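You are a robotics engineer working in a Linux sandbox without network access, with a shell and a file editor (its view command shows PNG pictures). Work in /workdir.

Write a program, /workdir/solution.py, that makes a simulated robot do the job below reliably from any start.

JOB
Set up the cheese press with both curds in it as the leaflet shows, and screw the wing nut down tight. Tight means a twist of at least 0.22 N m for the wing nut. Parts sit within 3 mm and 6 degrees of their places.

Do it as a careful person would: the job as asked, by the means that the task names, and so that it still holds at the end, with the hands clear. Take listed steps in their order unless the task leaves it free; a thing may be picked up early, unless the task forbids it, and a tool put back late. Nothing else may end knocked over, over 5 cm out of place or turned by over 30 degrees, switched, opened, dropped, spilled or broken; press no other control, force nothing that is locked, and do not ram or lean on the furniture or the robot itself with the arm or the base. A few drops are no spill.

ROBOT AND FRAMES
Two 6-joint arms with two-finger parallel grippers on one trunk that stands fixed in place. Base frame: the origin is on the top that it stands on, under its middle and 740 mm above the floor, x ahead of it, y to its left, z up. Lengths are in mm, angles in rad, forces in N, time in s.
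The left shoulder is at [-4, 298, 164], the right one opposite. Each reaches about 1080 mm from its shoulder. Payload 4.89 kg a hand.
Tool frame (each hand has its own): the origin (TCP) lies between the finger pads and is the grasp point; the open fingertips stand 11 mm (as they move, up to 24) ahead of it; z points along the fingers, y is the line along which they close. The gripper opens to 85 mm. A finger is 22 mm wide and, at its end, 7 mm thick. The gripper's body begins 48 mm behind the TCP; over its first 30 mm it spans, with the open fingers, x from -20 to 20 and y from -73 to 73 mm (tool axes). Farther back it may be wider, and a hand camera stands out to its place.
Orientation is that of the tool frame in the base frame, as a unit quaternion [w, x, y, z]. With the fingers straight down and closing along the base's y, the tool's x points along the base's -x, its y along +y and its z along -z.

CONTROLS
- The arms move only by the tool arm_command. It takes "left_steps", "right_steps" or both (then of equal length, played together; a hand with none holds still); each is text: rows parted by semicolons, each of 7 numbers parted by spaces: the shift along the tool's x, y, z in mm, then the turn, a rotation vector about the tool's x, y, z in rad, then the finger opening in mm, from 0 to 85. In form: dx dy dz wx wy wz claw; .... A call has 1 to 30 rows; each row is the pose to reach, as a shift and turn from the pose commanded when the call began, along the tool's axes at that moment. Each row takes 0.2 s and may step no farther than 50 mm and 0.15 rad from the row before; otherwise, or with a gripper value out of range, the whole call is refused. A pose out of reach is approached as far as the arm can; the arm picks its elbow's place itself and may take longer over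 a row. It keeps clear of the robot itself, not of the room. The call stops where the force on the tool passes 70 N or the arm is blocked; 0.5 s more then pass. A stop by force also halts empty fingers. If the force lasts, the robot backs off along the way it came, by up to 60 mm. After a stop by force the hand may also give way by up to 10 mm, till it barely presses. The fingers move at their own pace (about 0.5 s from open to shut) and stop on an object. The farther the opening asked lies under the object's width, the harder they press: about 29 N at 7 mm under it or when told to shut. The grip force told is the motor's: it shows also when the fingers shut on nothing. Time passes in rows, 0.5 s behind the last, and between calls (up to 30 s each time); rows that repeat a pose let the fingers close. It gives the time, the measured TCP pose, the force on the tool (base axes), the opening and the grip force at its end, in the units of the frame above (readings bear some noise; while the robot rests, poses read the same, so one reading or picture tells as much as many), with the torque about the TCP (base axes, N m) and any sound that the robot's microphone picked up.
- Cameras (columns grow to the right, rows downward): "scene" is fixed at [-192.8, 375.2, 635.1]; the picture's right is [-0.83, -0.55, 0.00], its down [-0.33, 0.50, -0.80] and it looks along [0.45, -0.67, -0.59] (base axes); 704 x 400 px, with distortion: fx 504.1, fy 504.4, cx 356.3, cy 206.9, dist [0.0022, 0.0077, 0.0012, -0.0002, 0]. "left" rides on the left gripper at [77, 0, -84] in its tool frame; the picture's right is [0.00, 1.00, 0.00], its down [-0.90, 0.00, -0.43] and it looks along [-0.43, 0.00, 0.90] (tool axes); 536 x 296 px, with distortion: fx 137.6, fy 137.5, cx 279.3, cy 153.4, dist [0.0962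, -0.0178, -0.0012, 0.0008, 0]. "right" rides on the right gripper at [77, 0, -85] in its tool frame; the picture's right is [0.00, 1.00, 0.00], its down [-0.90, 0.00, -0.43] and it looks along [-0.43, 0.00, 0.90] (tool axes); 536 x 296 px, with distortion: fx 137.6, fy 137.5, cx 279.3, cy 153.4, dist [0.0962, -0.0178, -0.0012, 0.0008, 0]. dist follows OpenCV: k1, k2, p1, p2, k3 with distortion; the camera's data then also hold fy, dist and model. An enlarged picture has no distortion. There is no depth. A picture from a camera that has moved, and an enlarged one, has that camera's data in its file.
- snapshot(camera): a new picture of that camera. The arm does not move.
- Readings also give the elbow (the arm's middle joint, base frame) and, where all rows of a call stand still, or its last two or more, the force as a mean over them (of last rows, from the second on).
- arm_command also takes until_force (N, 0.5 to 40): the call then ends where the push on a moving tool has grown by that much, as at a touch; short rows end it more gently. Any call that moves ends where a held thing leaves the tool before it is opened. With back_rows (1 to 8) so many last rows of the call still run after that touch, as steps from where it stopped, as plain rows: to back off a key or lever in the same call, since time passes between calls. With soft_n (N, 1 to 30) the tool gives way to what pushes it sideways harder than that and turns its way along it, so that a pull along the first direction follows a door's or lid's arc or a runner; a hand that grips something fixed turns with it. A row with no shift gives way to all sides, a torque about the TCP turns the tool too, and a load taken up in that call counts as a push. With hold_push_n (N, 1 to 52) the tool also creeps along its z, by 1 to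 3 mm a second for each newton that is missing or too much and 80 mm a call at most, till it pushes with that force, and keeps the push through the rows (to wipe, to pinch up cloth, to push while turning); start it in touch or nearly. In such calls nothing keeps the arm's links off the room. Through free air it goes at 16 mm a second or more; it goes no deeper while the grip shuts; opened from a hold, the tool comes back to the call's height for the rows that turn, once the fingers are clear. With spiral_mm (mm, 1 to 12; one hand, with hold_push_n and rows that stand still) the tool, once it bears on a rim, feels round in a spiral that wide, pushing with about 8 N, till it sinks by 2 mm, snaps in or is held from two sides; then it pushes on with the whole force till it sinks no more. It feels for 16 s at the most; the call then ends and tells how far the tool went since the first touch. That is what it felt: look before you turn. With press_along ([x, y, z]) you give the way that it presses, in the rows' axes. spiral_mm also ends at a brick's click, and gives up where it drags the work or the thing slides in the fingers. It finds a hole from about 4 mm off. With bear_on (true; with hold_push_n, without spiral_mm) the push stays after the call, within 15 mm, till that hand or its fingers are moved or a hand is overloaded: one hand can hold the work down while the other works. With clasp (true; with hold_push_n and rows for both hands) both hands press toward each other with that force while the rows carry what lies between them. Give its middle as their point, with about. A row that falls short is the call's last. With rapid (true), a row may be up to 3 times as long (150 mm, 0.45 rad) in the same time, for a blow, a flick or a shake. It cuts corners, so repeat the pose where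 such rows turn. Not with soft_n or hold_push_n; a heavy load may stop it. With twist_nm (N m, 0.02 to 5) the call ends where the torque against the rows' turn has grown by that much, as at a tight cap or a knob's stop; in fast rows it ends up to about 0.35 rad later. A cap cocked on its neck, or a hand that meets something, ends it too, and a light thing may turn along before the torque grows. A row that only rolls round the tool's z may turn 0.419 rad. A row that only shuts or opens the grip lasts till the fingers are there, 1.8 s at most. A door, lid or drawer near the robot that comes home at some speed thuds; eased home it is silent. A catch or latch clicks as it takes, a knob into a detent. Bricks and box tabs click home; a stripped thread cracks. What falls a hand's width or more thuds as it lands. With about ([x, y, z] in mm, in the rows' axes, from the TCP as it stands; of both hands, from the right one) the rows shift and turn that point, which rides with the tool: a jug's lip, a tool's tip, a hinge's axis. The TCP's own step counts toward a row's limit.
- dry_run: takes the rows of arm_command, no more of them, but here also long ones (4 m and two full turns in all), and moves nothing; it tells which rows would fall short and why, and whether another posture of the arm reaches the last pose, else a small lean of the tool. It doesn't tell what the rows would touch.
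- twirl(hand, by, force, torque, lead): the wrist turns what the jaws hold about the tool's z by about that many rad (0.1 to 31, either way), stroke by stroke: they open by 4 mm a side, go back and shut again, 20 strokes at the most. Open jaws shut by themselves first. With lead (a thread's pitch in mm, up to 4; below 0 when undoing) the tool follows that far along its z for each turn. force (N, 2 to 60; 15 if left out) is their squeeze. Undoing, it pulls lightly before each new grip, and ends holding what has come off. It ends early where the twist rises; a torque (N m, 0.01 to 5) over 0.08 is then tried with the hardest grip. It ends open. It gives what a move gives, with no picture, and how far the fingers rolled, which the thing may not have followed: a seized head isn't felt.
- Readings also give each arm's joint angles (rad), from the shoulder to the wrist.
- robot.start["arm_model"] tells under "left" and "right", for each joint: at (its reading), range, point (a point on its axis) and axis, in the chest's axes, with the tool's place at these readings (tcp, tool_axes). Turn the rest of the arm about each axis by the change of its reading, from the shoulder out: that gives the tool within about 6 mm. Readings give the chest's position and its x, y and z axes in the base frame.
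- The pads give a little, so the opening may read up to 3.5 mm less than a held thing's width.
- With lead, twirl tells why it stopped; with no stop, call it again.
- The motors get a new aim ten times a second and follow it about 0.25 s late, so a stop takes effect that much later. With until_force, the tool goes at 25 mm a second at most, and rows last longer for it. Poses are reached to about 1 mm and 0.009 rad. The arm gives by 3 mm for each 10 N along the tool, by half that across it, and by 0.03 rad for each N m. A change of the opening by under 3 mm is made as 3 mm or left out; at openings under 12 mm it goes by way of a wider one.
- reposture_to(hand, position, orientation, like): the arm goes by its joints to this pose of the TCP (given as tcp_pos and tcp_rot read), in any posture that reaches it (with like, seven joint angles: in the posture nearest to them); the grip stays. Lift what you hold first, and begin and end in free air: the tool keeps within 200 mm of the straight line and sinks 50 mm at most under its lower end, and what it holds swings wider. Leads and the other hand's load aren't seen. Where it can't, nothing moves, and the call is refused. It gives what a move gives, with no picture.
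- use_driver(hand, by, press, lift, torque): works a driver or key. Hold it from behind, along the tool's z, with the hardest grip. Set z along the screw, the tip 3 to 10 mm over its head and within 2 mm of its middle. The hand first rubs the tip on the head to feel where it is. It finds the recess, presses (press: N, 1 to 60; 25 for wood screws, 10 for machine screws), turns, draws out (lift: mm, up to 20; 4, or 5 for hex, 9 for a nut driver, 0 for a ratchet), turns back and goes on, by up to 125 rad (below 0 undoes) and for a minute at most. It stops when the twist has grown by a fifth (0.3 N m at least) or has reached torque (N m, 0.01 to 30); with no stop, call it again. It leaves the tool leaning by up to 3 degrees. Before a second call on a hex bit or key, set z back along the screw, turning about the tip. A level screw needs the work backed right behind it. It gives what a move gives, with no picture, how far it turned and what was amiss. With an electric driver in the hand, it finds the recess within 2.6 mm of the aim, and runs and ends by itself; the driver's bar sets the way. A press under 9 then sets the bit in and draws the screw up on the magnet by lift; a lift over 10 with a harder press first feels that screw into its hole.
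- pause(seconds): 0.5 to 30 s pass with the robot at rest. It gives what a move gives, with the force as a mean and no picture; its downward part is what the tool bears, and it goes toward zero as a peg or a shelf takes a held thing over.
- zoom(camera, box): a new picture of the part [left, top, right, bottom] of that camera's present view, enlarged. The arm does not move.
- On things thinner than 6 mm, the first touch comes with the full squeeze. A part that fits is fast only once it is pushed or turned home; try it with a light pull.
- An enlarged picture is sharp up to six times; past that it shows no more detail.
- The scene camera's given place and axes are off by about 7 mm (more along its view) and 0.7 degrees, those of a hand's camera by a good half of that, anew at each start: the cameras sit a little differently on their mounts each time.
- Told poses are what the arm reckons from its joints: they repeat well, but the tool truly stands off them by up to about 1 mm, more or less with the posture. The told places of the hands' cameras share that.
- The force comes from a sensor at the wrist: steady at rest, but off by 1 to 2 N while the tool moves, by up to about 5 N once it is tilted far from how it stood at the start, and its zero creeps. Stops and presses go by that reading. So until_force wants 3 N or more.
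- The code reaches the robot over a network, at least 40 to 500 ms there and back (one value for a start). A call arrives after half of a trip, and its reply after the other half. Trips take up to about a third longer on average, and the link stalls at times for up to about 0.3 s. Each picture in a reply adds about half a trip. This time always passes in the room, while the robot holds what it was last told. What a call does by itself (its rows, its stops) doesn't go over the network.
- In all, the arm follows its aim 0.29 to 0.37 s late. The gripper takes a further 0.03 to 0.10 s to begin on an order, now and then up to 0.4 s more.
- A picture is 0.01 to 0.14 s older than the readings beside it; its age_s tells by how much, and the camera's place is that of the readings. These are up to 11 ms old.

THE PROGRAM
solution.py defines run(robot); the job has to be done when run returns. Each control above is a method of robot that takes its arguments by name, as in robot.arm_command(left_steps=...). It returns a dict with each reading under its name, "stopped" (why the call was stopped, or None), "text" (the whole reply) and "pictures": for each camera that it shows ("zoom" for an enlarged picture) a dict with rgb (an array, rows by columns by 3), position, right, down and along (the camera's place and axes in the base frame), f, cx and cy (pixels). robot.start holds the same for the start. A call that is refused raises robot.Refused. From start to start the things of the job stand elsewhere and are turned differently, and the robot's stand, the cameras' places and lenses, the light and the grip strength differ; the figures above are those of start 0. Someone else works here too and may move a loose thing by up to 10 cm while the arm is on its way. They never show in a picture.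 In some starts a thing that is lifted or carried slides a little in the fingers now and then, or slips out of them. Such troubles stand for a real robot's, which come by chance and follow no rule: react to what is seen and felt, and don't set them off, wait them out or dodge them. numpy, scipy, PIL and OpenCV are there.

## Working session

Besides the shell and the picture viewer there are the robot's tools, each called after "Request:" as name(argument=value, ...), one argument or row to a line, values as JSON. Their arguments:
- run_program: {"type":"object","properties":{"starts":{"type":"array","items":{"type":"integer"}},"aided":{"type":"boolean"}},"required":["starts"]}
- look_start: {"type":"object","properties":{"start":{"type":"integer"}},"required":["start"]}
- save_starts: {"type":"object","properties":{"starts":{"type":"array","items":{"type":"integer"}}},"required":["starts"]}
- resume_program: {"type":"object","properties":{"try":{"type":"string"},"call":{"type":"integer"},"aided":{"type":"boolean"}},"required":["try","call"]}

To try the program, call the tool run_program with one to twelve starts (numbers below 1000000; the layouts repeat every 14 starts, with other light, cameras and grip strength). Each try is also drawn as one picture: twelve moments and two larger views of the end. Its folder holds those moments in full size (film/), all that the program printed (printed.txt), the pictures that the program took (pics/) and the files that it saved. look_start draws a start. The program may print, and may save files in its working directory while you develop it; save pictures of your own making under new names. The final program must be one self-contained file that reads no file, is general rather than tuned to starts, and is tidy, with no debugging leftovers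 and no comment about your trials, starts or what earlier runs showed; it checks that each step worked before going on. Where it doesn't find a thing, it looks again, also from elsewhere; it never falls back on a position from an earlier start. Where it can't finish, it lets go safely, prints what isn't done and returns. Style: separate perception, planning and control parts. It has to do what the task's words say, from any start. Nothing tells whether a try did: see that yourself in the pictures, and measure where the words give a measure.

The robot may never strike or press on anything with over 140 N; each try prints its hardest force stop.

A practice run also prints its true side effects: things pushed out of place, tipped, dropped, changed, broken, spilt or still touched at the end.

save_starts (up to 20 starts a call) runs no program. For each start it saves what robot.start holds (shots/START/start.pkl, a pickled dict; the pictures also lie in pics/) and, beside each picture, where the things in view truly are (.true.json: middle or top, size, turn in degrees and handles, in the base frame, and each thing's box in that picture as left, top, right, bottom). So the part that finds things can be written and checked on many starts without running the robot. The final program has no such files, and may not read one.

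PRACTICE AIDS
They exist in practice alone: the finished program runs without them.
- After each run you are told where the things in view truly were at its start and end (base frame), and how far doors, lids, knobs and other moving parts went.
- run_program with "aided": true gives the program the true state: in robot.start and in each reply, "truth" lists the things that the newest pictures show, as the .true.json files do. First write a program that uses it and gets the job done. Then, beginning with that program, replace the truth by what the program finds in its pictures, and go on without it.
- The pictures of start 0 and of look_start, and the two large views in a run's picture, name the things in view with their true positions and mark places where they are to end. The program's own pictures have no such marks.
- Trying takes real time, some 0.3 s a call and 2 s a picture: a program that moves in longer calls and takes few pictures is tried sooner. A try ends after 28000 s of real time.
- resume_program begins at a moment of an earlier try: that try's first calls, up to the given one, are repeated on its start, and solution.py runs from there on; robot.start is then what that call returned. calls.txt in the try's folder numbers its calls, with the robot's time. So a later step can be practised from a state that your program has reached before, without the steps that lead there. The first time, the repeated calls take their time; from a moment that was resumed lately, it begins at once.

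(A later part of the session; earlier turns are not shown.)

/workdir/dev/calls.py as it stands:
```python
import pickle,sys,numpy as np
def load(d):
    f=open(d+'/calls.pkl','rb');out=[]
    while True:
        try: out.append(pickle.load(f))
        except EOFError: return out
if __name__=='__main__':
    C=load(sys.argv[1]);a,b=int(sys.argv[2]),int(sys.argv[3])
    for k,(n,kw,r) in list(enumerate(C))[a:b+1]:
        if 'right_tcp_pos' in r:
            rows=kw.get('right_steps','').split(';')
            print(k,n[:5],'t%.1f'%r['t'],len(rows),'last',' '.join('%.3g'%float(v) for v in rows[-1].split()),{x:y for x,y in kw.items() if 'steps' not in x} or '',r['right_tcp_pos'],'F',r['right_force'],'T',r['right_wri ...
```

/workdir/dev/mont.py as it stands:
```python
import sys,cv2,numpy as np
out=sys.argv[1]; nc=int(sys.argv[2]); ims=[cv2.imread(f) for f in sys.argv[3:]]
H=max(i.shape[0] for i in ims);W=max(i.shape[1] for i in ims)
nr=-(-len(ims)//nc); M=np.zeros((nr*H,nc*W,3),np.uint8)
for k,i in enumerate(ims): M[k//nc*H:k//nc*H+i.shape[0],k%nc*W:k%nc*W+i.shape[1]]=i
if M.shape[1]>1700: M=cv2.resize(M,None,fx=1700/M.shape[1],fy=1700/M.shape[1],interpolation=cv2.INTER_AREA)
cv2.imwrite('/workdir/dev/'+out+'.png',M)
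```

```bash
cd /workdir/dev && cat > tr.py <<'EOF'
"""truth of a named thing over calls: only changes"""
import sys,numpy as np
from calls import load
C=load('../runs/'+sys.argv[1]);name=sys.argv[2];a,b=int(sys.argv[3]),int(sys.argv[4]);last=None
for k,(n,kw,r) in list(enumerate(C))[a:b+1]:
    T=[(t['centre'],t['size'],t['yaw'],t['tilt']) for t in r.get('truth') or [] if t['name']==name]
    if T and T!=last: print(k,n[:4],T);last=T
EOF
for a in "026_start50 wing_nut 345 420" "026_start42 wing_nut 450 520" "026_start54 curd 158 215" "026_start50 follower 200 250"; do set -- $a; echo == $a; python3 tr.py $1 "${2/_/ }" $3 $4 | cut -c1-200 | head -22; done; python3 calls.py ../runs/026_start50 349 355 100;  python3 calls.py ../runs/026_start42 466 473 100; python3 calls.py ../runs/026_start54 163 172 100; python3 calls.py ../runs/026_start50 204 210 100
```

```text
== 026_start50 wing_nut 345 420
345 zoom [([195.0, -475.0, 11.0], [44.0, 18.0, 22.0], -12.0, 0)]
350 arm_ [([195.0, -474.0, 11.0], [44.0, 18.0, 22.0], -12.0, 0)]
352 arm_ [([195.0, -474.0, 26.0], [44.0, 18.0, 22.0], -12.0, 0)]
354 arm_ [([228.0, -411.0, 9.0], [44.0, 18.0, 22.0], 21.0, 90)]
== 026_start42 wing_nut 450 520
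450 arm_ [([141.0, -262.0, 11.0], [44.0, 18.0, 22.0], -98.0, 0)]
454 arm_ [([140.0, -262.0, 11.0], [44.0, 18.0, 22.0], -98.0, 0)]
456 arm_ [([140.0, -262.0, 27.0], [44.0, 18.0, 22.0], -98.0, 0)]
458 arm_ [([260.0, -220.0, 24.0], [44.0, 18.0, 22.0], -180.0, 1)]
460 arm_ [([260.0, -219.0, 20.0], [44.0, 18.0, 22.0], -180.0, 1)]
461 arm_ [([260.0, -219.0, 11.0], [44.0, 18.0, 22.0], -180.0, 1)]
462 arm_ [([260.0, -219.0, 11.0], [44.0, 18.0, 22.0], -180.0, 0)]
472 arm_ [([259.0, -216.0, 11.0], [44.0, 18.0, 22.0], -179.0, 0)]
510 arm_ [([259.0, -216.0, 26.0], [44.0, 18.0, 22.0], -179.0, 0)]
512 arm_ [([306.0, -131.0, 206.0], [44.0, 18.0, 22.0], -82.0, 1)]
514 arm_ [([454.0, -112.0, 206.0], [44.0, 18.0, 22.0], -82.0, 1)]
516 arm_ [([388.0, -191.0, 204.0], [44.0, 18.0, 22.0], -82.0, 1)]
518 arm_ [([389.0, -191.0, 197.0], [44.0, 18.0, 22.0], -82.0, 1)]
519 arm_ [([389.0, -191.0, 185.0], [44.0, 18.0, 22.0], -82.0, 0)]
== 026_start54 curd 158 215
158 zoom [([369.0, -136.0, 52.0], [55.0, 55.0, 42.0], -131.0, 0), ([141.0, 136.0, 21.0], [55.0, 55.0, 42.0], 74.0, 0)]
167 arm_ [([369.0, -136.0, 52.0], [55.0, 55.0, 42.0], -131.0, 0), ([140.0, 136.0, 21.0], [55.0, 55.0, 42.0], 75.0, 0)]
169 arm_ [([369.0, -136.0, 52.0], [55.0, 55.0, 42.0], -131.0, 0), ([141.0, 136.0, 36.0], [55.0, 55.0, 42.0], 75.0, 0)]
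171 arm_ [([369.0, -136.0, 52.0], [55.0, 55.0, 42.0], -131.0, 0), ([162.0, 125.0, 21.0], [55.0, 55.0, 42.0], 64.0, 0)]
208 arm_ [([369.0, -136.0, 52.0], [55.0, 55.0, 42.0], -131.0, 0), ([161.0, 125.0, 21.0], [55.0, 55.0, 42.0], 64.0, 0)]
210 arm_ [([369.0, -136.0, 52.0], [55.0, 55.0, 42.0], -131.0, 0), ([161.0, 124.0, 36.0], [55.0, 55.0, 42.0], 64.0, 0)]
212 arm_ [([369.0, -136.0, 52.0], [55.0, 55.0, 42.0], -131.0, 0), ([339.0, -336.0, 216.0], [55.0, 55.0, 42.0], -101.0, 0)]
213 arm_ [([369.0, -136.0, 52.0], [55.0, 55.0, 42.0], -131.0, 0), ([340.0, -337.0, 126.0], [55.0, 55.0, 42.0], -101.0, 0)]
214 zoom [([369.0, -136.0, 52.0], [55.0, 55.0, 42.0], -131.0, 0), ([339.0, -337.0, 126.0], [55.0, 55.0, 42.0], -101.0, 0)]
215 arm_ [([369.0, -136.0, 52.0], [55.0, 55.0, 42.0], -131.0, 0), ([452.0, -231.0, 126.0], [55.0, 55.0, 42.0], -101.0, 0)]
== 026_start50 follower 200 250
200 zoom [([169.0, -304.0, 27.0], [57.0, 57.0, 54.0], -88.0, 0), ([395.0, -154.0, 100.0], [57.0, 57.0, 54.0], 120.0, 0)]
205 arm_ [([168.0, -304.0, 27.0], [57.0, 57.0, 54.0], -88.0, 0), ([395.0, -154.0, 100.0], [57.0, 57.0, 54.0], 120.0, 0)]
207 arm_ [([168.0, -304.0, 43.0], [57.0, 57.0, 54.0], -88.0, 0), ([395.0, -154.0, 100.0], [57.0, 57.0, 54.0], 120.0, 0)]
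209 arm_ [([223.0, -287.0, 27.0], [57.0, 57.0, 54.0], -165.0, 0), ([395.0, -154.0, 100.0], [57.0, 57.0, 54.0], 120.0, 0)]
247 arm_ [([223.0, -287.0, 43.0], [57.0, 57.0, 54.0], -165.0, 0), ([395.0, -154.0, 100.0], [57.0, 57.0, 54.0], 120.0, 0)]
249 arm_ [([484.0, -256.0, 222.0], [57.0, 57.0, 54.0], 3.0, 1), ([395.0, -154.0, 100.0], [57.0, 57.0, 54.0], 120.0, 0)]
250 arm_ [([490.0, -257.0, 132.0], [57.0, 57.0, 54.0], 6.0, 0), ([395.0, -154.0, 100.0], [57.0, 57.0, 54.0], 120.0, 0)]
349 arm_c t808.1 10 last 0.141 0.219 34.9 -8e-05 2e-05 -3e-05 36 {'until_force': 4.0} [204.0, -476.1, 28.4] F [0.7, -0.5, -0.8] T [0.02, 0.18, 0.04] w 35.6 0.1 
350 arm_c t809.8 2 last 0 0 0 0 0 0 10  [204.0, -476.0, 28.4] F [0.7, 0.0, -0.4] T [-0.03, 0.15, 0.06] w 17.9 26.2 
352 arm_c t812.5 5 last -6.96 0 -14.4 0 0 0 10  [203.9, -476.3, 44.1] F [0.7, -0.1, -1.6] T [-0.02, 0.2, 0.03] w 17.9 25.8 
354 arm_c t816.8 25 last 23 -237 -8.14 -0.777 -0.00577 -1.6 10  [270.9, -400.9, 137.7] F [0.5, -0.8, 0.5] T [0.08, 0.08, -0.03] w 9.5 0.0 stopped in row 12 (right hand): the held thing left the tool; the commanded pose is now the measured
355 arm_c t819.2 7 last -10.8 0.0153 -22.5 0 0 0 10  [270.9, -400.7, 162.3] F [0.0, -1.1, -0.3] T [0.09, 0.06, -0.04] w 9.5 0.1 
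466 arm_c t939.7 6 last 70 75 -0.176 3e-05 -4e-05 0 36  [260.2, -220.2, 72.7] F [0.1, 0.6, 0.2] T [-0.07, 0.01, 0.02] w 36.3 0.2 
468 arm_c t941.7 4 last 0.463 0.691 10.6 3e-05 -4e-05 -0.00298 36  [259.4, -218.7, 62.3] F [0.0, 0.9, 0.0] T [-0.12, -0.01, 0.02] w 36.3 0.1 
469 arm_c t944.4 10 last -0.0361 -0.131 35.1 3e-05 -4e-05 -1e-05 36 {'until_force': 4.0} [259.1, -218.8, 27.4] F [-0.4, 0.6, 0.5] T [-0.08, -0.05, 0.02] w 36.3 0.1 
470 arm_c t945.8 2 last 0 0 0 0 0 0 10  [259.1, -218.8, 27.4] F [-0.4, 0.7, 0.2] T [-0.1, -0.06, 0.01] w 18.0 15.0 
472 arm_c t947.6 5 last 0 0 -16 0 0 0 10  [259.1, -219.1, 42.9] F [-0.5, 0.6, -0.5] T [-0.07, -0.07, 0.0] w 10.3 0.0 stopped in row 5 (right hand): the held thing left the tool; the commanded pose is now the measured 
473 arm_c t949.7 7 last 0.15 0.101 -25 0 0 0 10  [258.8, -218.9, 67.9] F [-0.1, 0.7, -0.4] T [-0.1, -0.04, -0.02] w 10.3 0.1 
163 arm_c t369.8 6 last 69.9 -75.1 0.0471 5e-05 -1e-05 -1e-05 76  [141.7, 136.5, 94.6] F [-0.4, 0.0, 0.1] T [0.0, -0.05, 0.01] w 76.2 0.1 
165 arm_c t372.0 4 last 0.691 0.182 9.69 3e-05 0 -1e-05 76  [141.2, 135.7, 85.0] F [-0.3, -0.1, 0.7] T [0.03, -0.05, 0.02] w 76.2 0.0 
166 arm_c t374.9 10 last -0.0372 -0.104 35 3e-05 0 -1e-05 76 {'until_force': 4.0} [140.9, 135.3, 50.7] F [0.2, 0.1, 0.7] T [-0.01, 0.04, 0.01] w 76.2 0.0 
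167 arm_c t376.4 2 last 0 0 0 0 0 0 49.7  [140.9, 135.4, 50.6] F [0.0, 0.2, 1.8] T [-0.06, 0.0, 0.01] w 50.7 2.4 
169 arm_c t378.8 5 last -0 0 -16 0 0 0 49.7  [141.2, 135.5, 65.9] F [-0.2, -0.5, -1.3] T [0.07, -0.03, 0.01] w 50.0 2.1 
171 arm_c t382.5 30 last 470 -214 -87 0.00262 -0.0065 2.88 49.7  [229.2, 95.1, 155.7] F [-1.0, 0.3, 0.1] T [-0.04, -0.13, 0.01] w 49.6 0.1 stopped in row 9 (right hand): the held thing left the tool; the commanded pose is now the measured 
172 arm_c t384.8 7 last -0.0173 0.179 -25 0 0 0 49.7  [229.3, 94.9, 180.8] F [-0.5, 0.3, -0.5] T [-0.04, -0.07, -0.02] w 49.6 0.0 
204 arm_c t478.3 10 last 0.0286 0.0472 35 0 8e-05 0 44 {'until_force': 4.0} [168.4, -296.6, 46.0] F [-0.2, -0.6, 1.3] T [0.14, 0.01, 0.04] w 44.5 0.1 
205 arm_c t480.6 2 last 0 0 0 0 0 0 14  [168.3, -296.6, 46.0] F [-0.6, -0.6, 1.1] T [0.13, -0.06, 0.06] w 22.1 34.7 
207 arm_c t483.2 5 last 6.96 0 -14.4 0 0 0 14  [168.6, -296.6, 61.5] F [-0.8, -0.5, 0.5] T [0.11, -0.07, 0.04] w 22.1 35.0 
209 arm_c t488.7 26 last 76.4 -204 -62.4 -1.09 0.00133 2.26 14  [270.5, -287.6, 135.4] F [0.1, -0.1, -0.4] T [-0.04, 0.07, 0.03] w 14.3 0.1 stopped in row 16 (right hand): the held thing left the tool; the commanded pose is now the measured
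210 arm_c t491.2 7 last 8.18 0.284 -23.6 0 0 0 14  [270.6, -287.6, 160.7] F [0.1, -0.3, -0.9] T [-0.01, 0.1, 0.03] w 14.3 0.0 
```

```bash
cd /workdir/dev && cat > seat_err.py <<'EOF'
"""true offsets from the nominal seats, in the press frame (along board, across), at the last time each is told"""
import sys,glob,numpy as np
from calls import load
np.set_printoptions(precision=1,suppress=True,sign=' ')
LEV={'whey pan':32,'cheese mould':59,'curd':52,'follower':100,'crossbar':124,'spring':147,'washer':164,'wing nut':177}
def offsets(truth,press=None):
    P=[t for t in truth if t['name']=='press base'] or [press]
    if P[0] is None: return {},None
    p=P[0];a=np.radians(p['yaw']);u=np.array([np.cos(a),np.sin(a)]);u*=np.sign(u[1]);out={}
    for t in truth:
        if t['name'] in LEV and abs(t['centre'][2]-LEV[t['name']])<3:
            d=np.array(t['centre'][:2])-p['centre'][:2]
            if np.hypot(*d)>62: continue
            s=int(np.sign(d@u)) if t['name'] in('cheese mould','curd','follower') else 0
            out[t['name'].split()[-1],s]=d-52*s*u
    return out,p
if __name__=='__main__':
  ALL={}
  for d in sys.argv[1:]:
    C=load(d);first={};last={};press=None;hist={}
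    for k,(n,kw,r) in enumerate(C):
        o,press=offsets(r.get('truth') or [],press)
        for key,v in o.items():
            if r.get('right_grip_force',9)<1: first.setdefault(key,v)
            last[key]=v
    print(d.split('/')[-1])
    for key in last:
        if key[0] in('pan','mould','curd','follower'):
            print('   %-9s%2d first'%key,first.get(key),'end',last[key],'%.1f'%np.hypot(*last[key]),'  in mould %s'%(last[key]-last['mould',key[1]]) if key[0]=='curd' else '')
        ALL.setdefault(key[0],[]).append(last[key])
  for k,v in ALL.items(): v=np.array(v);r=np.hypot(*v.T);print(k,'mean',v.mean(0),'rms %.1f max %.1f over3 %d/%d'%(np.sqrt((r**2).mean()),r.max(),(r>3).sum(),len(r)))
EOF
python3 seat_err.py ../runs/026_start*
```

```text
026_start42
   pan       0 first [-1.  0.] end [-1.  0.] 1.0 
   mould     1 first [ 0.2  0.5] end [-1.8  0.5] 1.8 
   mould    -1 first [-1.2  0.5] end [-2.2  0.5] 2.3 
   curd      1 first [-2.8  1.5] end [-2.8  1.5] 3.1   in mould [-1.  1.]
   curd     -1 first [-3.2  2.5] end [-3.2  2.5] 4.1   in mould [-1.  2.]
   follower  1 first [-1.8  0.5] end [-2.8  0.5] 2.8 
   follower -1 first [-2.2  0.5] end [-2.2  0.5] 2.3 
026_start45
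   pan       0 first [ 0.  0.] end [ 0.  0.] 0.0 
   mould     1 first [ 0.6 -0.7] end [ 0.7 -0.6] 0.9 
   mould    -1 first [ 0.4 -0.3] end [-1.7 -0.4] 1.7 
   curd      1 first [ 2.6 -2.7] end [ 1.7 -2.6] 3.1   in mould [ 1. -2.]
   curd     -1 first [-2.6 -2.3] end [-3.7 -1.4] 3.9   in mould [-2. -1.]
   follower  1 first [ 0.6 -0.7] end [-0.3 -0.6] 0.7 
   follower -1 first [-0.6 -2.3] end [-1.7 -0.4] 1.7 
026_start46
   pan       0 first [ 0.  1.] end [ 1.  1.] 1.4 
   mould     1 first [-0.4  1.1] end [ 0.6  2.1] 2.2 
   mould    -1 first [ 1.4  1.9] end [ 1.4  1.9] 2.3 
   curd      1 first [ 0.6  1.1] end [ 1.6  1.1] 2.0   in mould [ 1. -1.]
   curd     -1 first [ 0.4  1.9] end [ 0.4  1.9] 1.9   in mould [-1.  0.]
   follower  1 first [-0.4  2.1] end [ 1.6  2.1] 2.7 
   follower -1 first [ 0.4  1.9] end [ 0.4  1.9] 1.9 
026_start47
   pan       0 first [-1. -1.] end [ 0.  0.] 0.0 
   mould     1 first [ 0.1 -1. ] end [ 1.1 -0. ] 1.1 
   mould    -1 first [-1.1 -1. ] end [-1.1 -1. ] 1.4 
   curd      1 first [ 0.1 -1. ] end [ 1.1 -1. ] 1.5   in mould [ 0. -1.]
   curd     -1 first [-1.1 -2. ] end [-1.1 -2. ] 2.2   in mould [ 0. -1.]
   follower  1 first [ 1.1 -0. ] end [ 1.1 -0. ] 1.1 
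   follower -1 first [-2.1 -2. ] end [-2.1 -1. ] 2.3 
026_start48
   pan       0 first [ 1. -1.] end [ 1. -1.] 1.4 
   mould     1 first [ 1.2 -2. ] end [ 1.4 -0.9] 1.6 
   mould    -1 first [ 1.8 -1. ] end [ 1.6 -1.1] 2.0 
   curd      1 first [ 2.2 -1. ] end [ 2.4 -0.9] 2.5   in mould [ 1.  0.]
   curd     -1 first [ 2.8 -3. ] end [ 2.6 -3.1] 4.1   in mould [ 1. -2.]
   follower  1 first [ 1.2 -2. ] end [ 2.4 -0.9] 2.5 
   follower -1 first [ 1.8 -3. ] end [ 0.6 -1.1] 1.3 
026_start49
   pan       0 first [ 1.  1.] end [ 0.  1.] 1.0 
   mould     1 first [ 2.  1.] end [ 1.2  2. ] 2.4 
   mould    -1 first [-0.  1.] end [-0.2  1. ] 1.0 
   curd      1 first [ 3.  1.] end [ 2.2  2. ] 3.0   in mould [ 1.  0.]
   curd     -1 first [-1.  0.] end [-1.2  1. ] 1.5   in mould [-1.  0.]
   follower  1 first [ 2.  2.] end [ 1.2  2. ] 2.4 
   follower -1 first [-0.  0.] end [-0.2  1. ] 1.0 
026_start50
   pan       0 first [-1.  1.] end [-1.  1.] 1.4 
   mould     1 first [-1.6  2.3] end [-1.6  2.3] 2.8 
   mould    -1 first [ 0.6  0.7] end [ 0.6  0.7] 0.9 
   curd      1 first [-2.6  3.3] end [-2.6  3.3] 4.2   in mould [-1.  1.]
   curd     -1 first [-0.4  1.7] end [-0.4  1.7] 1.8   in mould [-1.  1.]
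   follower  1 first [-1.6  3.3] end [-1.6  2.3] 2.8 
   follower -1 first [-0.4  0.7] end [-0.4  0.7] 0.8 
026_start52
   pan       0 first [ 0.  0.] end [ 0. -1.] 1.0 
   mould     1 first [ 0.5  0.8] end [-0.5 -0.2] 0.5 
   mould    -1 first [ 1.5 -0.8] end [-0.5 -0.8] 0.9 
   curd      1 first [-0.5  0.8] end [-0.5 -0.2] 0.5   in mould [ 0.  0.]
   curd     -1 first [-0.5  1.2] end [-2.5  0.2] 2.6   in mould [-2.  1.]
   follower  1 first [ 0.5  1.8] end [-0.5 -0.2] 0.5 
   follower -1 first [ 0.5 -0.8] end [-1.5 -0.8] 1.7 
026_start53
   pan       0 first [-1.  0.] end [ 0.  1.] 1.0 
   mould     1 first [-0.4  1.1] end [ 0.6  1.1] 1.3 
   mould    -1 first [-0.6 -0.1] end [-0.6 -0.1] 0.6 
   curd      1 first [ 0.6  3.1] end [ 1.6  3.1] 3.5   in mould [ 1.  2.]
   curd     -1 first [-1.6 -2.1] end [-1.6 -2.1] 2.7   in mould [-1. -2.]
   follower  1 first [-0.4  2.1] end [ 1.6  2.1] 2.7 
   follower -1 first [-1.6 -1.1] end [-1.6 -1.1] 2.0 
026_start54
   pan       0 first [ 0.  0.] end [ 1.  0.] 1.0 
   mould     1 first [ 1.  0.] end [ 2.  0.] 2.0 
   mould    -1 first [ 1.  0.] end [ 1. -1.] 1.4 
   curd      1 first [ 1. -1.] end [ 2. -1.] 2.2   in mould [ 0. -1.]
   curd     -1 first [ 3. -2.] end [ 2. -2.] 2.8   in mould [ 1. -1.]
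   follower  1 first [ 1.  1.] end [ 2.  0.] 2.0 
   follower -1 first [-0. -2.] end [-0. -2.] 2.0 
026_start55
   pan       0 first [ 0. -1.] end [ 0. -1.] 1.0 
   mould     1 first [ 1.6 -0.7] end [ 1.6 -0.7] 1.7 
   mould    -1 first [ 0.4 -0.3] end [-0.6 -0.3] 0.6 
   curd      1 first [ 3.6  0.3] end [ 3.6 -0.7] 3.6   in mould [ 2.  0.]
   curd     -1 first [-1.6  1.7] end [-1.6  1.7] 2.3   in mould [-1.  2.]
   follower  1 first [ 1.6 -0.7] end [ 1.6 -1.7] 2.3 
   follower -1 first [-0.6 -0.3] end [-1.6 -0.3] 1.6 
026_start57
   pan       0 first [ 0.  0.] end [ 0.  0.] 0.0 
   mould     1 first [ 1.  -0.1] end [ 1.2 -0.7] 1.4 
   mould    -1 first [-0.  -0.9] end [-0.2 -0.3] 0.3 
   curd      1 first [ 3.  -2.1] end [ 2.2 -1.7] 2.8   in mould [ 1. -1.]
   curd     -1 first [-0.  -1.9] end [ 0.8 -2.3] 2.4   in mould [ 1. -2.]
   follower  1 first [ 1.  -0.1] end [ 1.2  0.3] 1.2 
   follower -1 first [-1.  -0.9] end [ 0.8 -0.3] 0.8 
pan mean [ 0.1  0.1] rms 1.0 max 1.4 over3 0/12
mould mean [ 0.2  0.2] rms 1.6 max 2.8 over3 0/24
curd mean [ 0.1 -0. ] rms 2.8 max 4.2 over3 8/24
follower mean [-0.1  0.1] rms 1.9 max 2.8 over3 0/24
crossbar mean [-0.1  0.1] rms 1.2 max 1.4 over3 0/12
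spring mean [ 0.1  0.1] rms 1.2 max 2.2 over3 0/12
washer mean [ 0.2 -0.1] rms 0.9 max 1.4 over3 0/12
nut mean [ 0.   0.1] rms 0.3 max 1.0 over3 0/11
```

```bash
cd /workdir/dev && python3 calls.py ../runs/026_start42 122 133 | cut -c1-190; python3 calls.py ../runs/026_start42 168 179 | cut -c1-190;  python3 calls.py ../runs/026_start42 214 222 | cut -c1-190; echo; sed -n '/#9[0-9]\]/,/#143\]/p' ../runs/026_start49/log.txt | cut -c1-170; echo; sed -n '/#24[0-9]\]/,/#284\]/p' ../runs/026_start55/log.txt | cut -c1-170
```

```text
123 arm_c t264.9 4 last 0.619 0.376 11.1 -1e-05 2e-05 -5e-05 76  [268.6, -15.1, 85.8] F [-0.3, 0.2, 0.4] T [-0.03, -0.06, 0.01] w 77.7 0.0 
124 arm_c t267.7 10 last 0.0515 0.0162 35.2 -1e-05 2e-05 -5e-05 76 {'until_force': 4.0} [268.6, -14.8, 50.6] F [-0.2, 0.3, 0.6] T [-0.05, -0.04, -0.01] w 77.7 0.1 
125 arm_c t269.1 2 last 0 0 0 0 0 0 49.7  [268.6, -14.9, 50.3] F [-0.1, -0.1, 2.8] T [-0.03, -0.01, 0.0] w 50.8 2.2 
126 arm_c t270.4 2 last 0 0 0 0 0 0 57  [268.6, -14.9, 50.2] F [-0.2, 0.0, 0.5] T [0.0, -0.04, 0.01] w 57.6 0.1 
127 arm_c t271.8 2 last 0 0 0 0 0 0 49.7  [268.6, -14.9, 50.6] F [-0.3, 0.0, 1.5] T [0.0, -0.03, 0.0] w 50.8 2.1 
128 arm_c t273.2 2 last 0 0 0 0 0 0 57  [268.6, -14.9, 49.6] F [-0.2, 0.1, 0.9] T [-0.01, -0.03, 0.01] w 57.6 0.0 
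129 arm_c t274.5 2 last 0 0 0 0 0 0 49.7  [268.6, -14.8, 50.1] F [-0.2, 0.0, 2.0] T [-0.03, -0.01, 0.03] w 50.8 1.9 
130 arm_c t275.9 2 last 0 0 0 0 0 0 57  [268.7, -14.8, 50.1] F [-0.2, 0.3, 0.6] T [-0.03, -0.04, 0.01] w 57.6 0.0 
131 arm_c t277.3 2 last 0 0 0 0 0 0 49.7  [268.9, -14.9, 50.6] F [-0.2, 0.2, 1.9] T [-0.02, -0.01, 0.01] w 50.8 1.8 
132 arm_c t278.7 2 last 0 0 0 0 0 0 57  [268.9, -14.9, 50.6] F [-0.2, 0.3, 0.5] T [-0.04, -0.02, 0.02] w 57.6 0.1 
133 arm_c t280.1 2 last 0 0 0 0 0 0 76  [268.9, -14.9, 50.6] F [0.0, 0.3, 0.7] T [-0.05, 0.0, 0.01] w 76.3 0.0 
169 arm_c t352.8 4 last 0.154 0.241 11.1 3e-05 -1e-05 -4e-05 76  [268.6, -14.6, 85.3] F [-0.3, 0.5, 0.4] T [-0.08, -0.03, 0.0] w 76.3 0.1 
170 arm_c t355.6 10 last 0.154 -0.0298 35.1 3e-05 -1e-05 -4e-05 76 {'until_force': 4.0} [268.1, -14.7, 50.3] F [-0.4, 0.4, 0.4] T [-0.06, -0.06, 0.01] w 76.3 0.0 
171 arm_c t357.0 2 last 0 0 0 0 0 0 49.7  [268.1, -14.8, 50.7] F [-0.1, 0.3, 1.8] T [-0.06, 0.01, 0.01] w 50.8 2.5 
172 arm_c t358.4 2 last 0 0 0 0 0 0 57  [268.1, -14.7, 50.7] F [-0.3, 0.6, 0.4] T [-0.08, -0.03, 0.02] w 57.6 0.1 
173 arm_c t359.8 2 last 0 0 0 0 0 0 49.7  [268.2, -14.8, 51.0] F [-0.7, 0.1, 2.7] T [-0.07, -0.06, 0.01] w 50.8 2.9 
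174 arm_c t361.1 2 last 0 0 0 0 0 0 57  [268.2, -14.6, 49.8] F [-0.2, 0.2, 0.2] T [-0.02, -0.03, 0.01] w 57.6 0.0 
175 arm_c t362.5 2 last 0 0 0 0 0 0 49.7  [268.2, -14.6, 50.1] F [-0.6, 0.1, 1.4] T [-0.02, -0.06, 0.0] w 50.8 2.3 
176 arm_c t363.9 2 last 0 0 0 0 0 0 57  [268.2, -14.6, 50.1] F [-0.5, 0.2, 0.0] T [-0.01, -0.08, 0.0] w 57.6 0.0 
177 arm_c t365.2 2 last 0 0 0 0 0 0 49.7  [268.3, -14.7, 50.6] F [-0.5, 0.0, 1.2] T [0.0, -0.05, 0.0] w 50.8 2.0 
178 arm_c t366.7 2 last 0 0 0 0 0 0 57  [268.3, -14.6, 50.6] F [-0.6, 0.1, 0.1] T [-0.01, -0.09, 0.0] w 57.6 0.1 
179 arm_c t368.1 2 last 0 0 0 0 0 0 76  [268.3, -14.6, 50.6] F [-0.6, 0.1, 0.0] T [0.01, -0.09, 0.0] w 76.3 0.1 
215 arm_c t440.8 4 last 0.344 0.113 11.1 3e-05 1e-05 -3e-05 76  [267.9, -14.2, 85.6] F [-0.2, 0.3, 0.5] T [-0.04, -0.04, 0.0] w 76.3 0.1 
216 arm_c t443.6 10 last 0.188 -0.125 35.2 3e-05 1e-05 -3e-05 76 {'until_force': 4.0} [268.0, -14.8, 49.8] F [-0.3, 0.3, 0.3] T [-0.06, -0.02, 0.0] w 76.3 0.0 
217 arm_c t444.9 2 last 0 0 0 0 0 0 49.7  [268.1, -14.8, 50.2] F [-0.3, 0.3, 1.8] T [-0.08, -0.06, -0.01] w 50.8 2.2 
218 arm_c t446.3 2 last 0 0 0 0 0 0 57  [268.0, -14.9, 49.9] F [-0.6, 0.3, 0.2] T [-0.06, -0.08, 0.0] w 57.6 0.1 
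219 arm_c t447.6 2 last 0 0 0 0 0 0 49.7  [268.0, -14.9, 50.3] F [-0.4, 0.4, 1.4] T [-0.07, -0.07, 0.01] w 50.8 2.2 
220 arm_c t449.1 2 last 0 0 0 0 0 0 57  [267.7, -14.8, 49.6] F [0.0, 0.5, 0.2] T [-0.08, 0.0, -0.01] w 57.6 0.1 
221 arm_c t450.4 2 last 0 0 0 0 0 0 49.7  [268.1, -14.9, 50.2] F [-0.4, 0.1, 1.8] T [-0.05, -0.04, 0.01] w 50.4 1.7 

[#94] refit cheese mould 2 [0.53 0.2  0.26] -0.00 0.25 0.70
[#94] confirm [0.51 0.06 0.26] True
[#94] built cheese mould
   t=219 real=415
[#94] grasp cheese mould Hold(width=65, opening=85.0, point=(0, 0, 52), bite=10, cost=0.0) 25.78 1.76 True
[#99] refit cheese mould 2 [ 0.26  0.33 -0.06] 0.00 0.00 0.70
[#103] load cheese mould [-0.27  0.93 -0.16] [-0.02 -0.15 -0.01] 0.16 0.67 0.68
[#105] load cheese mould [ 0.13  0.05 -0.13] [-0.02  0.06 -0.  ] 0.16 0.65 0.65
[#110] refit whey pan 2 [-0.39 -0.52 -0.02] 0.06 0.00 0.75
[#112] load cheese mould [0.05 0.08 0.06] [ 0.01  0.14 -0.  ] 0.16 0.67 0.67
[#114] lowered True [ 0.09 -0.29  3.24] [-0.2  0.8  0.3]
[#116] load cheese mould [-0.02 -0.01  0.03] [0.03 0.01 0.  ] 0.16 0.67 0.67
[#120] refit whey pan 2 [-0.1   0.15  0.06] 0.02 0.00 0.75
[#122] load cheese mould [-0.03  0.01  0.02] [-0.03 -0.   -0.  ] 0.16 0.67 0.67
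[#124] lowered True [-0.12 -0.37  3.22] [0.5 0.3 1.2]
[#126] load cheese mould [-0.02  0.    0.01] [ 0.   -0.01 -0.  ] 0.16 0.68 0.68
[#130] refit whey pan 2 [ 0.04  0.19 -0.2 ] -0.01 0.00 0.75
[#132] load cheese mould [ 0.06  0.   -0.05] [-0.02  0.02  0.  ] 0.16 0.67 0.67
[#134] lowered True [ 0.12 -0.01  4.03] [0.5 0.4 1.1]
[#136] load cheese mould [ 0.    0.01 -0.01] [-0.02  0.01 -0.  ] 0.16 0.67 0.67
[#136] aside [ 160. -160.    0.]
[#139] load cheese mould [-0.21  0.02  0.28] [-0.01 -0.19 -0.  ] 0.16 0.72 0.72
[#143] trouble

[#242] load crossbar [-0.79 -0.94 -0.56] [ 0.01 -0.46 -0.07] 1.00 0.89 0.89
[#244] load crossbar [-0.01 -0.06  0.04] [-0.02 -0.02 -0.03] 1.00 0.89 0.89
[#249] refit rod 2 [-0.07  0.05 -0.63] 0.00 0.00 0.66
[#250] refit press base 1 [-0.57 -0.15 -0.08] -0.08 0.00 0.64
[#252] slid [-7.15  0.25  0.77] [ 0.02 -9.5   0.05]
[#252] load crossbar [-5.91  0.25  0.3 ] [ 0.02 -9.5   0.05] 1.00 0.26 0.26
[#254] lowered True [ 0.44  2.02 71.04] [2.8 1.8 1.3]
[#256] load crossbar [-0.  0. -0.] [-0.  0. -0.] 1.00 0.18 0.16
[#260] refit rod 2 [ 0.19 -0.07 -0.58] 0.00 0.00 0.69
[#261] refit press base 1 [-0.67 -0.25 -0.03] -0.11 0.00 0.62
[#263] load crossbar [ 0.  0. -0.] [-0.  0. -0.] 1.00 0.19 0.19
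[#265] lowered True [ 0.97  1.08 71.54] [3.2 2.1 1.1]
[#267] load crossbar [0. 0. 0.] [ 0.  0. -0.] 1.00 0.20 0.19
[#271] refit rod 2 [-0.18  0.04 -0.53] 0.00 0.00 0.72
[#272] refit press base 1 [-0.44  0.03  0.02] -0.11 0.00 0.64
[#274] load crossbar [ 0.  0. -0.] [ 0.  0. -0.] 1.00 0.20 0.21
[#276] lowered True [ 1.07  0.84 72.04] [2.5 0.  1.5]
[#278] load crossbar [-0.  0.  0.] [-0.  0.  0.] 1.00 0.17 0.21
[#278] aside [ 240. -180.    0.]
[#280] slid [ 7.47 -0.23 -0.57] [ 0.04 10.68  0.23]
[#280] load crossbar [ 6.08 -0.23 -0.03] [ 0.04 10.68  0.23] 1.00 0.89 0.89
[#284] trouble
```

```bash
cd /workdir/dev && R=../runs; python3 mont.py a 2 $R/026_start55/v244_load* $R/026_start55/v252_load* $R/026_start55/v263_load* $R/026_start55/v280_load* $R/026_start49/v112_load* $R/026_start49/v132_load*; python3 tr.py 026_start55 crossbar 238 285 | cut -c1-120; python3 tr.py 026_start49 "cheese mould" 105 136 | cut -c1-160;  python3 tr.py 026_start49 "whey pan" 60 136 | cut -c1-160; python3 calls.py $R/026_start49 111 116 | cut -c1-200
```

```text
238 zoom [([226.0, -445.0, 8.0], [160.0, 30.0, 16.0], -9.0, 0)]
241 arm_ [([226.0, -444.0, 8.0], [160.0, 30.0, 16.0], -9.0, 0)]
243 arm_ [([226.0, -444.0, 22.0], [160.0, 30.0, 16.0], -9.0, 0)]
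245 arm_ [([451.0, -321.0, 336.0], [160.0, 30.0, 16.0], 134.0, 62)]
246 arm_ [([514.0, -111.0, 237.0], [160.0, 30.0, 16.0], -96.0, 25)]
248 arm_ [([365.0, -95.0, 202.0], [160.0, 30.0, 16.0], -96.0, 25)]
251 arm_ [([432.0, -172.0, 200.0], [160.0, 30.0, 16.0], -96.0, 25)]
253 arm_ [([432.0, -175.0, 194.0], [160.0, 30.0, 16.0], -96.0, 34)]
254 arm_ [([432.0, -176.0, 194.0], [160.0, 30.0, 16.0], -96.0, 34)]
255 arm_ [([431.0, -178.0, 204.0], [160.0, 30.0, 16.0], -97.0, 34)]
257 arm_ [([514.0, -117.0, 238.0], [160.0, 30.0, 16.0], -97.0, 34)]
259 arm_ [([365.0, -101.0, 202.0], [160.0, 30.0, 16.0], -97.0, 34)]
262 arm_ [([432.0, -178.0, 200.0], [160.0, 30.0, 16.0], -97.0, 34)]
264 arm_ [([432.0, -177.0, 195.0], [160.0, 30.0, 16.0], -97.0, 34)]
265 arm_ [([433.0, -177.0, 195.0], [160.0, 30.0, 16.0], -97.0, 34)]
266 arm_ [([432.0, -178.0, 204.0], [160.0, 30.0, 16.0], -97.0, 34)]
268 arm_ [([514.0, -117.0, 238.0], [160.0, 30.0, 16.0], -97.0, 34)]
270 arm_ [([365.0, -100.0, 203.0], [160.0, 30.0, 16.0], -97.0, 34)]
273 arm_ [([431.0, -179.0, 200.0], [160.0, 30.0, 16.0], -97.0, 34)]
274 zoom [([431.0, -179.0, 201.0], [160.0, 30.0, 16.0], -97.0, 34)]
275 arm_ [([432.0, -178.0, 195.0], [160.0, 30.0, 16.0], -97.0, 34)]
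276 arm_ [([432.0, -177.0, 195.0], [160.0, 30.0, 16.0], -97.0, 34)]
277 arm_ [([432.0, -178.0, 205.0], [160.0, 30.0, 16.0], -96.0, 34)]
279 arm_ [([246.0, -180.0, 23.0], [160.0, 30.0, 16.0], 0.0, 11)]
281 arm_ [([241.0, -181.0, 18.0], [160.0, 30.0, 16.0], 0.0, 0)]
282 arm_ [([240.0, -181.0, 8.0], [160.0, 30.0, 16.0], 0.0, 0)]
105 zoom [([82.0, -273.0, 46.0], [65.0, 65.0, 62.0], 3.0, 0), ([370.0, -234.0, 59.0], [65.0, 65.0, 62.0], -112.0, 0)]
106 arm_ [([295.0, -240.0, 161.0], [65.0, 65.0, 62.0], 160.0, 8), ([370.0, -234.0, 59.0], [65.0, 65.0, 62.0], -112.0, 0)]
107 arm_ [([315.0, -249.0, 148.0], [65.0, 65.0, 62.0], 168.0, 1), ([370.0, -234.0, 59.0], [65.0, 65.0, 62.0], -112.0, 0)]
109 arm_ [([451.0, -322.0, 78.0], [65.0, 65.0, 62.0], 168.0, 1), ([370.0, -234.0, 59.0], [65.0, 65.0, 62.0], -112.0, 0)]
111 arm_ [([369.0, -337.0, 77.0], [65.0, 65.0, 62.0], 168.0, 1), ([370.0, -234.0, 59.0], [65.0, 65.0, 62.0], -112.0, 0)]
113 arm_ [([369.0, -337.0, 69.0], [65.0, 65.0, 62.0], 168.0, 1), ([370.0, -234.0, 59.0], [65.0, 65.0, 62.0], -112.0, 0)]
114 arm_ [([369.0, -337.0, 62.0], [65.0, 65.0, 62.0], 168.0, 1), ([370.0, -234.0, 59.0], [65.0, 65.0, 62.0], -112.0, 0)]
115 arm_ [([370.0, -337.0, 79.0], [65.0, 65.0, 62.0], 168.0, 1), ([370.0, -234.0, 59.0], [65.0, 65.0, 62.0], -112.0, 0)]
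117 arm_ [([315.0, -250.0, 149.0], [65.0, 65.0, 62.0], 168.0, 0), ([370.0, -234.0, 59.0], [65.0, 65.0, 62.0], -112.0, 0)]
119 arm_ [([451.0, -322.0, 79.0], [65.0, 65.0, 62.0], 168.0, 0), ([370.0, -234.0, 59.0], [65.0, 65.0, 62.0], -112.0, 0)]
121 arm_ [([369.0, -337.0, 77.0], [65.0, 65.0, 62.0], 168.0, 0), ([370.0, -234.0, 59.0], [65.0, 65.0, 62.0], -112.0, 0)]
123 arm_ [([369.0, -337.0, 69.0], [65.0, 65.0, 62.0], 168.0, 0), ([370.0, -234.0, 59.0], [65.0, 65.0, 62.0], -112.0, 0)]
124 arm_ [([369.0, -337.0, 62.0], [65.0, 65.0, 62.0], 168.0, 0), ([370.0, -234.0, 59.0], [65.0, 65.0, 62.0], -112.0, 0)]
125 arm_ [([369.0, -337.0, 79.0], [65.0, 65.0, 62.0], 168.0, 0), ([370.0, -234.0, 59.0], [65.0, 65.0, 62.0], -112.0, 0)]
127 arm_ [([315.0, -249.0, 149.0], [65.0, 65.0, 62.0], 168.0, 0), ([370.0, -234.0, 59.0], [65.0, 65.0, 62.0], -112.0, 0)]
129 arm_ [([451.0, -322.0, 79.0], [65.0, 65.0, 62.0], 168.0, 0), ([370.0, -234.0, 59.0], [65.0, 65.0, 62.0], -112.0, 0)]
131 arm_ [([370.0, -336.0, 77.0], [65.0, 65.0, 62.0], 168.0, 0), ([370.0, -234.0, 59.0], [65.0, 65.0, 62.0], -112.0, 0)]
133 arm_ [([370.0, -336.0, 69.0], [65.0, 65.0, 62.0], 168.0, 0), ([370.0, -234.0, 59.0], [65.0, 65.0, 62.0], -112.0, 0)]
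134 arm_ [([370.0, -337.0, 63.0], [65.0, 65.0, 62.0], 168.0, 0), ([370.0, -234.0, 59.0], [65.0, 65.0, 62.0], -112.0, 0)]
135 arm_ [([369.0, -337.0, 79.0], [65.0, 65.0, 62.0], 168.0, 0), ([370.0, -234.0, 59.0], [65.0, 65.0, 62.0], -112.0, 0)]
60 zoom [([369.0, -287.0, 200.0], [188.0, 84.0, 16.0], 90.0, 1)]
61 arm_ [([368.0, -287.0, 193.0], [188.0, 84.0, 16.0], 90.0, 0)]
62 arm_ [([369.0, -287.0, 182.0], [188.0, 84.0, 16.0], 90.0, 0)]
63 arm_ [([369.0, -287.0, 45.0], [188.0, 84.0, 16.0], 90.0, 1)]
64 arm_ [([369.0, -286.0, 32.0], [188.0, 84.0, 16.0], 90.0, 0)]
111 arm_c t260.4 10 last 32.8 75.2 -13.9 1e-05 -0.00011 -2e-05 57  [368.3, -341.9, 105.6] F [0.1, 0.2, 1.0] T [-0.11, 0.05, 0.03] w 64.9 39.0 
113 arm_c t262.6 4 last 3.5 -0.0385 7.14 0.00021 -0.00261 -0.00014 57  [368.2, -342.0, 97.5] F [0.2, 0.4, 0.5] T [-0.13, 0.05, 0.04] w 64.9 39.0 
114 arm_c t265.2 14 last 5.66 0.015 11.7 1e-05 -0.00014 -3e-05 57 {'until_force': 3} [368.4, -342.1, 90.8] F [-0.2, 0.8, 0.3] T [-0.15, -0.01, -0.02] w 64.9 39.3 stopped in row 9 (
115 arm_c t267.3 6 last -7.33 -0.0292 -15.1 -1e-05 7e-05 1e-05 57  [368.3, -342.1, 108.0] F [0.2, 0.6, 0.1] T [-0.11, 0.05, 0.01] w 64.9 39.1 Traceback (most recent call last):
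  File "/workdir/dev/mont.py", line 3, in <module>
    H=max(i.shape[0] for i in ims);W=max(i.shape[1] for i in ims)
  File "/workdir/dev/mont.py", line 3, in <genexpr>
    H=max(i.shape[0] for i in ims);W=max(i.shape[1] for i in ims)
          ^^^^^^^
AttributeError: 'NoneType' object has no attribute 'shape'
```

View /workdir/dev/a.png

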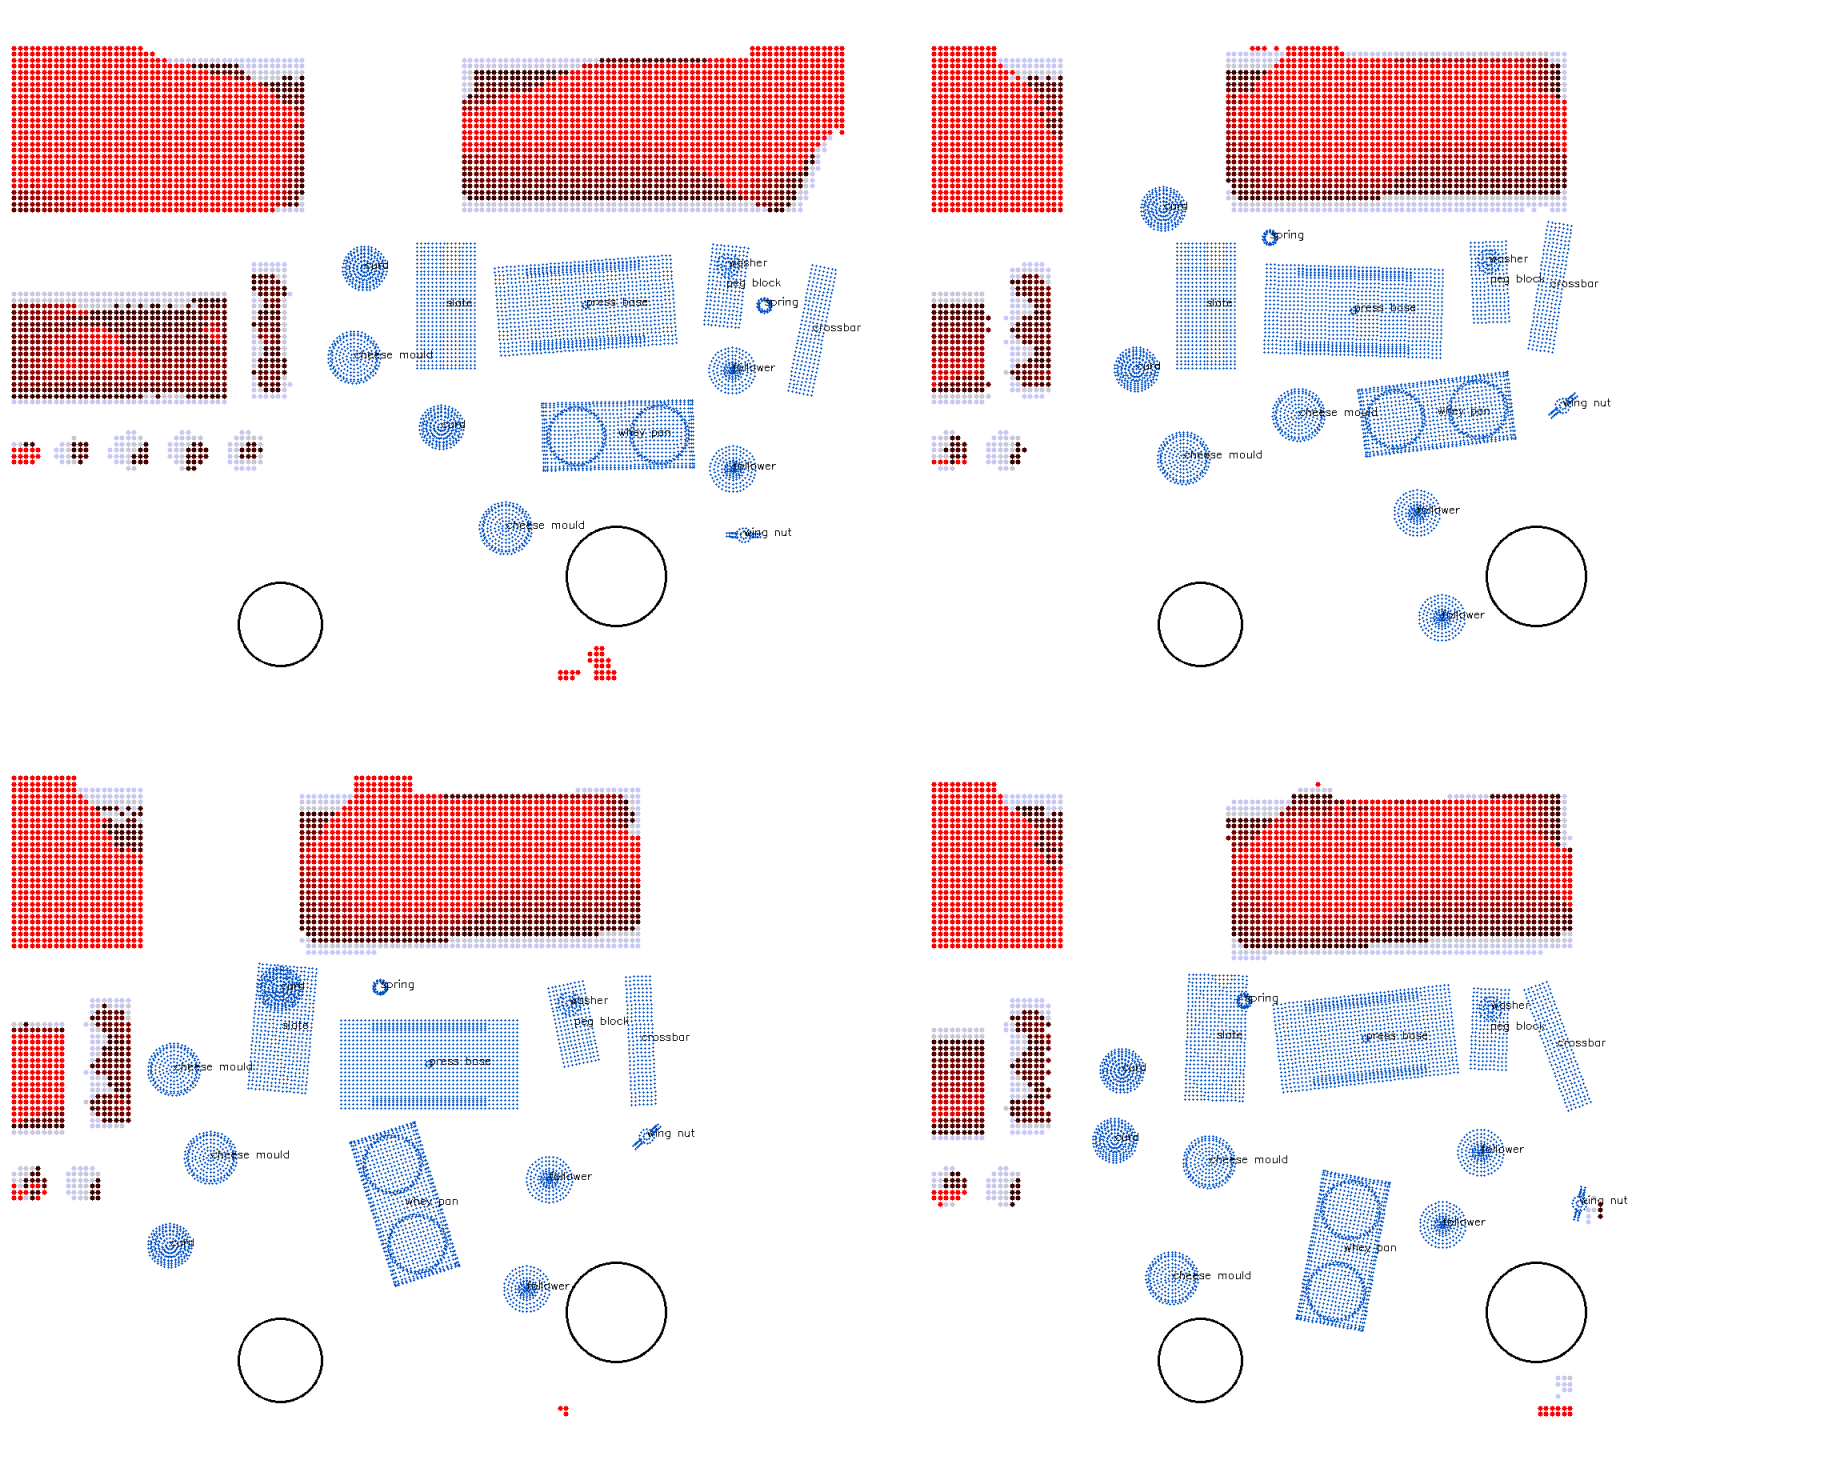

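```bash
cd /workdir/dev && R=../runs; python3 mont.py a 2 $R/026_start55/v244_load*jpg $R/026_start55/v252_load*jpg $R/026_start55/v263_load*jpg $R/026_start55/v280_load*jpg $R/026_start49/v112_load*jpg $R/026_start45/v127_load*jpg; python3 tr.py 026_start45 curd 118 140 | cut -c1-160; python3 tr.py 026_start52 spring 275 300 | cut -c1-160; grep -h '^\[#[0-9]*\] load' $R/026_*/log.txt | awk '{n=$3; q=$(NF-1); s[n]+=q; c[n]++; if(!(n in m)||q<m[n])m[n]=q} END{for(k in s)print k,c[k],s[k]/c[k],m[k]}'
```

```text
118 arm_ [([339.0, 80.0, 25.0], [55.0, 55.0, 42.0], -91.0, 10), ([462.0, -5.0, 29.0], [55.0, 55.0, 42.0], 152.0, 0)]
275 arm_ [([321.0, -469.0, 9.0], [20.0, 19.0, 30.0], 156.0, 90)]
289 arm_ [([322.0, -469.0, 9.0], [20.0, 19.0, 30.0], 158.0, 90)]
291 arm_ [([322.0, -469.0, 24.0], [20.0, 19.0, 30.0], 158.0, 90)]
293 arm_ [([422.0, -321.0, 211.0], [20.0, 19.0, 30.0], -140.0, 4)]
295 arm_ [([459.0, -175.0, 212.0], [20.0, 19.0, 30.0], -140.0, 4)]
297 arm_ [([371.0, -231.0, 209.0], [20.0, 19.0, 30.0], -140.0, 4)]
298 zoom [([371.0, -230.0, 209.0], [20.0, 19.0, 30.0], -140.0, 4)]
299 arm_ [([371.0, -231.0, 199.0], [20.0, 19.0, 30.0], -140.0, 2)]
300 arm_ [([372.0, -231.0, 194.0], [20.0, 19.0, 30.0], -140.0, 1)]
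crossbar 45 0.779556 0.17
washer 36 0.784167 0.63
curd 74 0.737162 0.63
cheese 81 0.712716 0.58
wing 63 0.696984 0.35
follower 74 0.630135 0.45
spring 44 0.651136 0.49
whey 41 0.72 0.62
```

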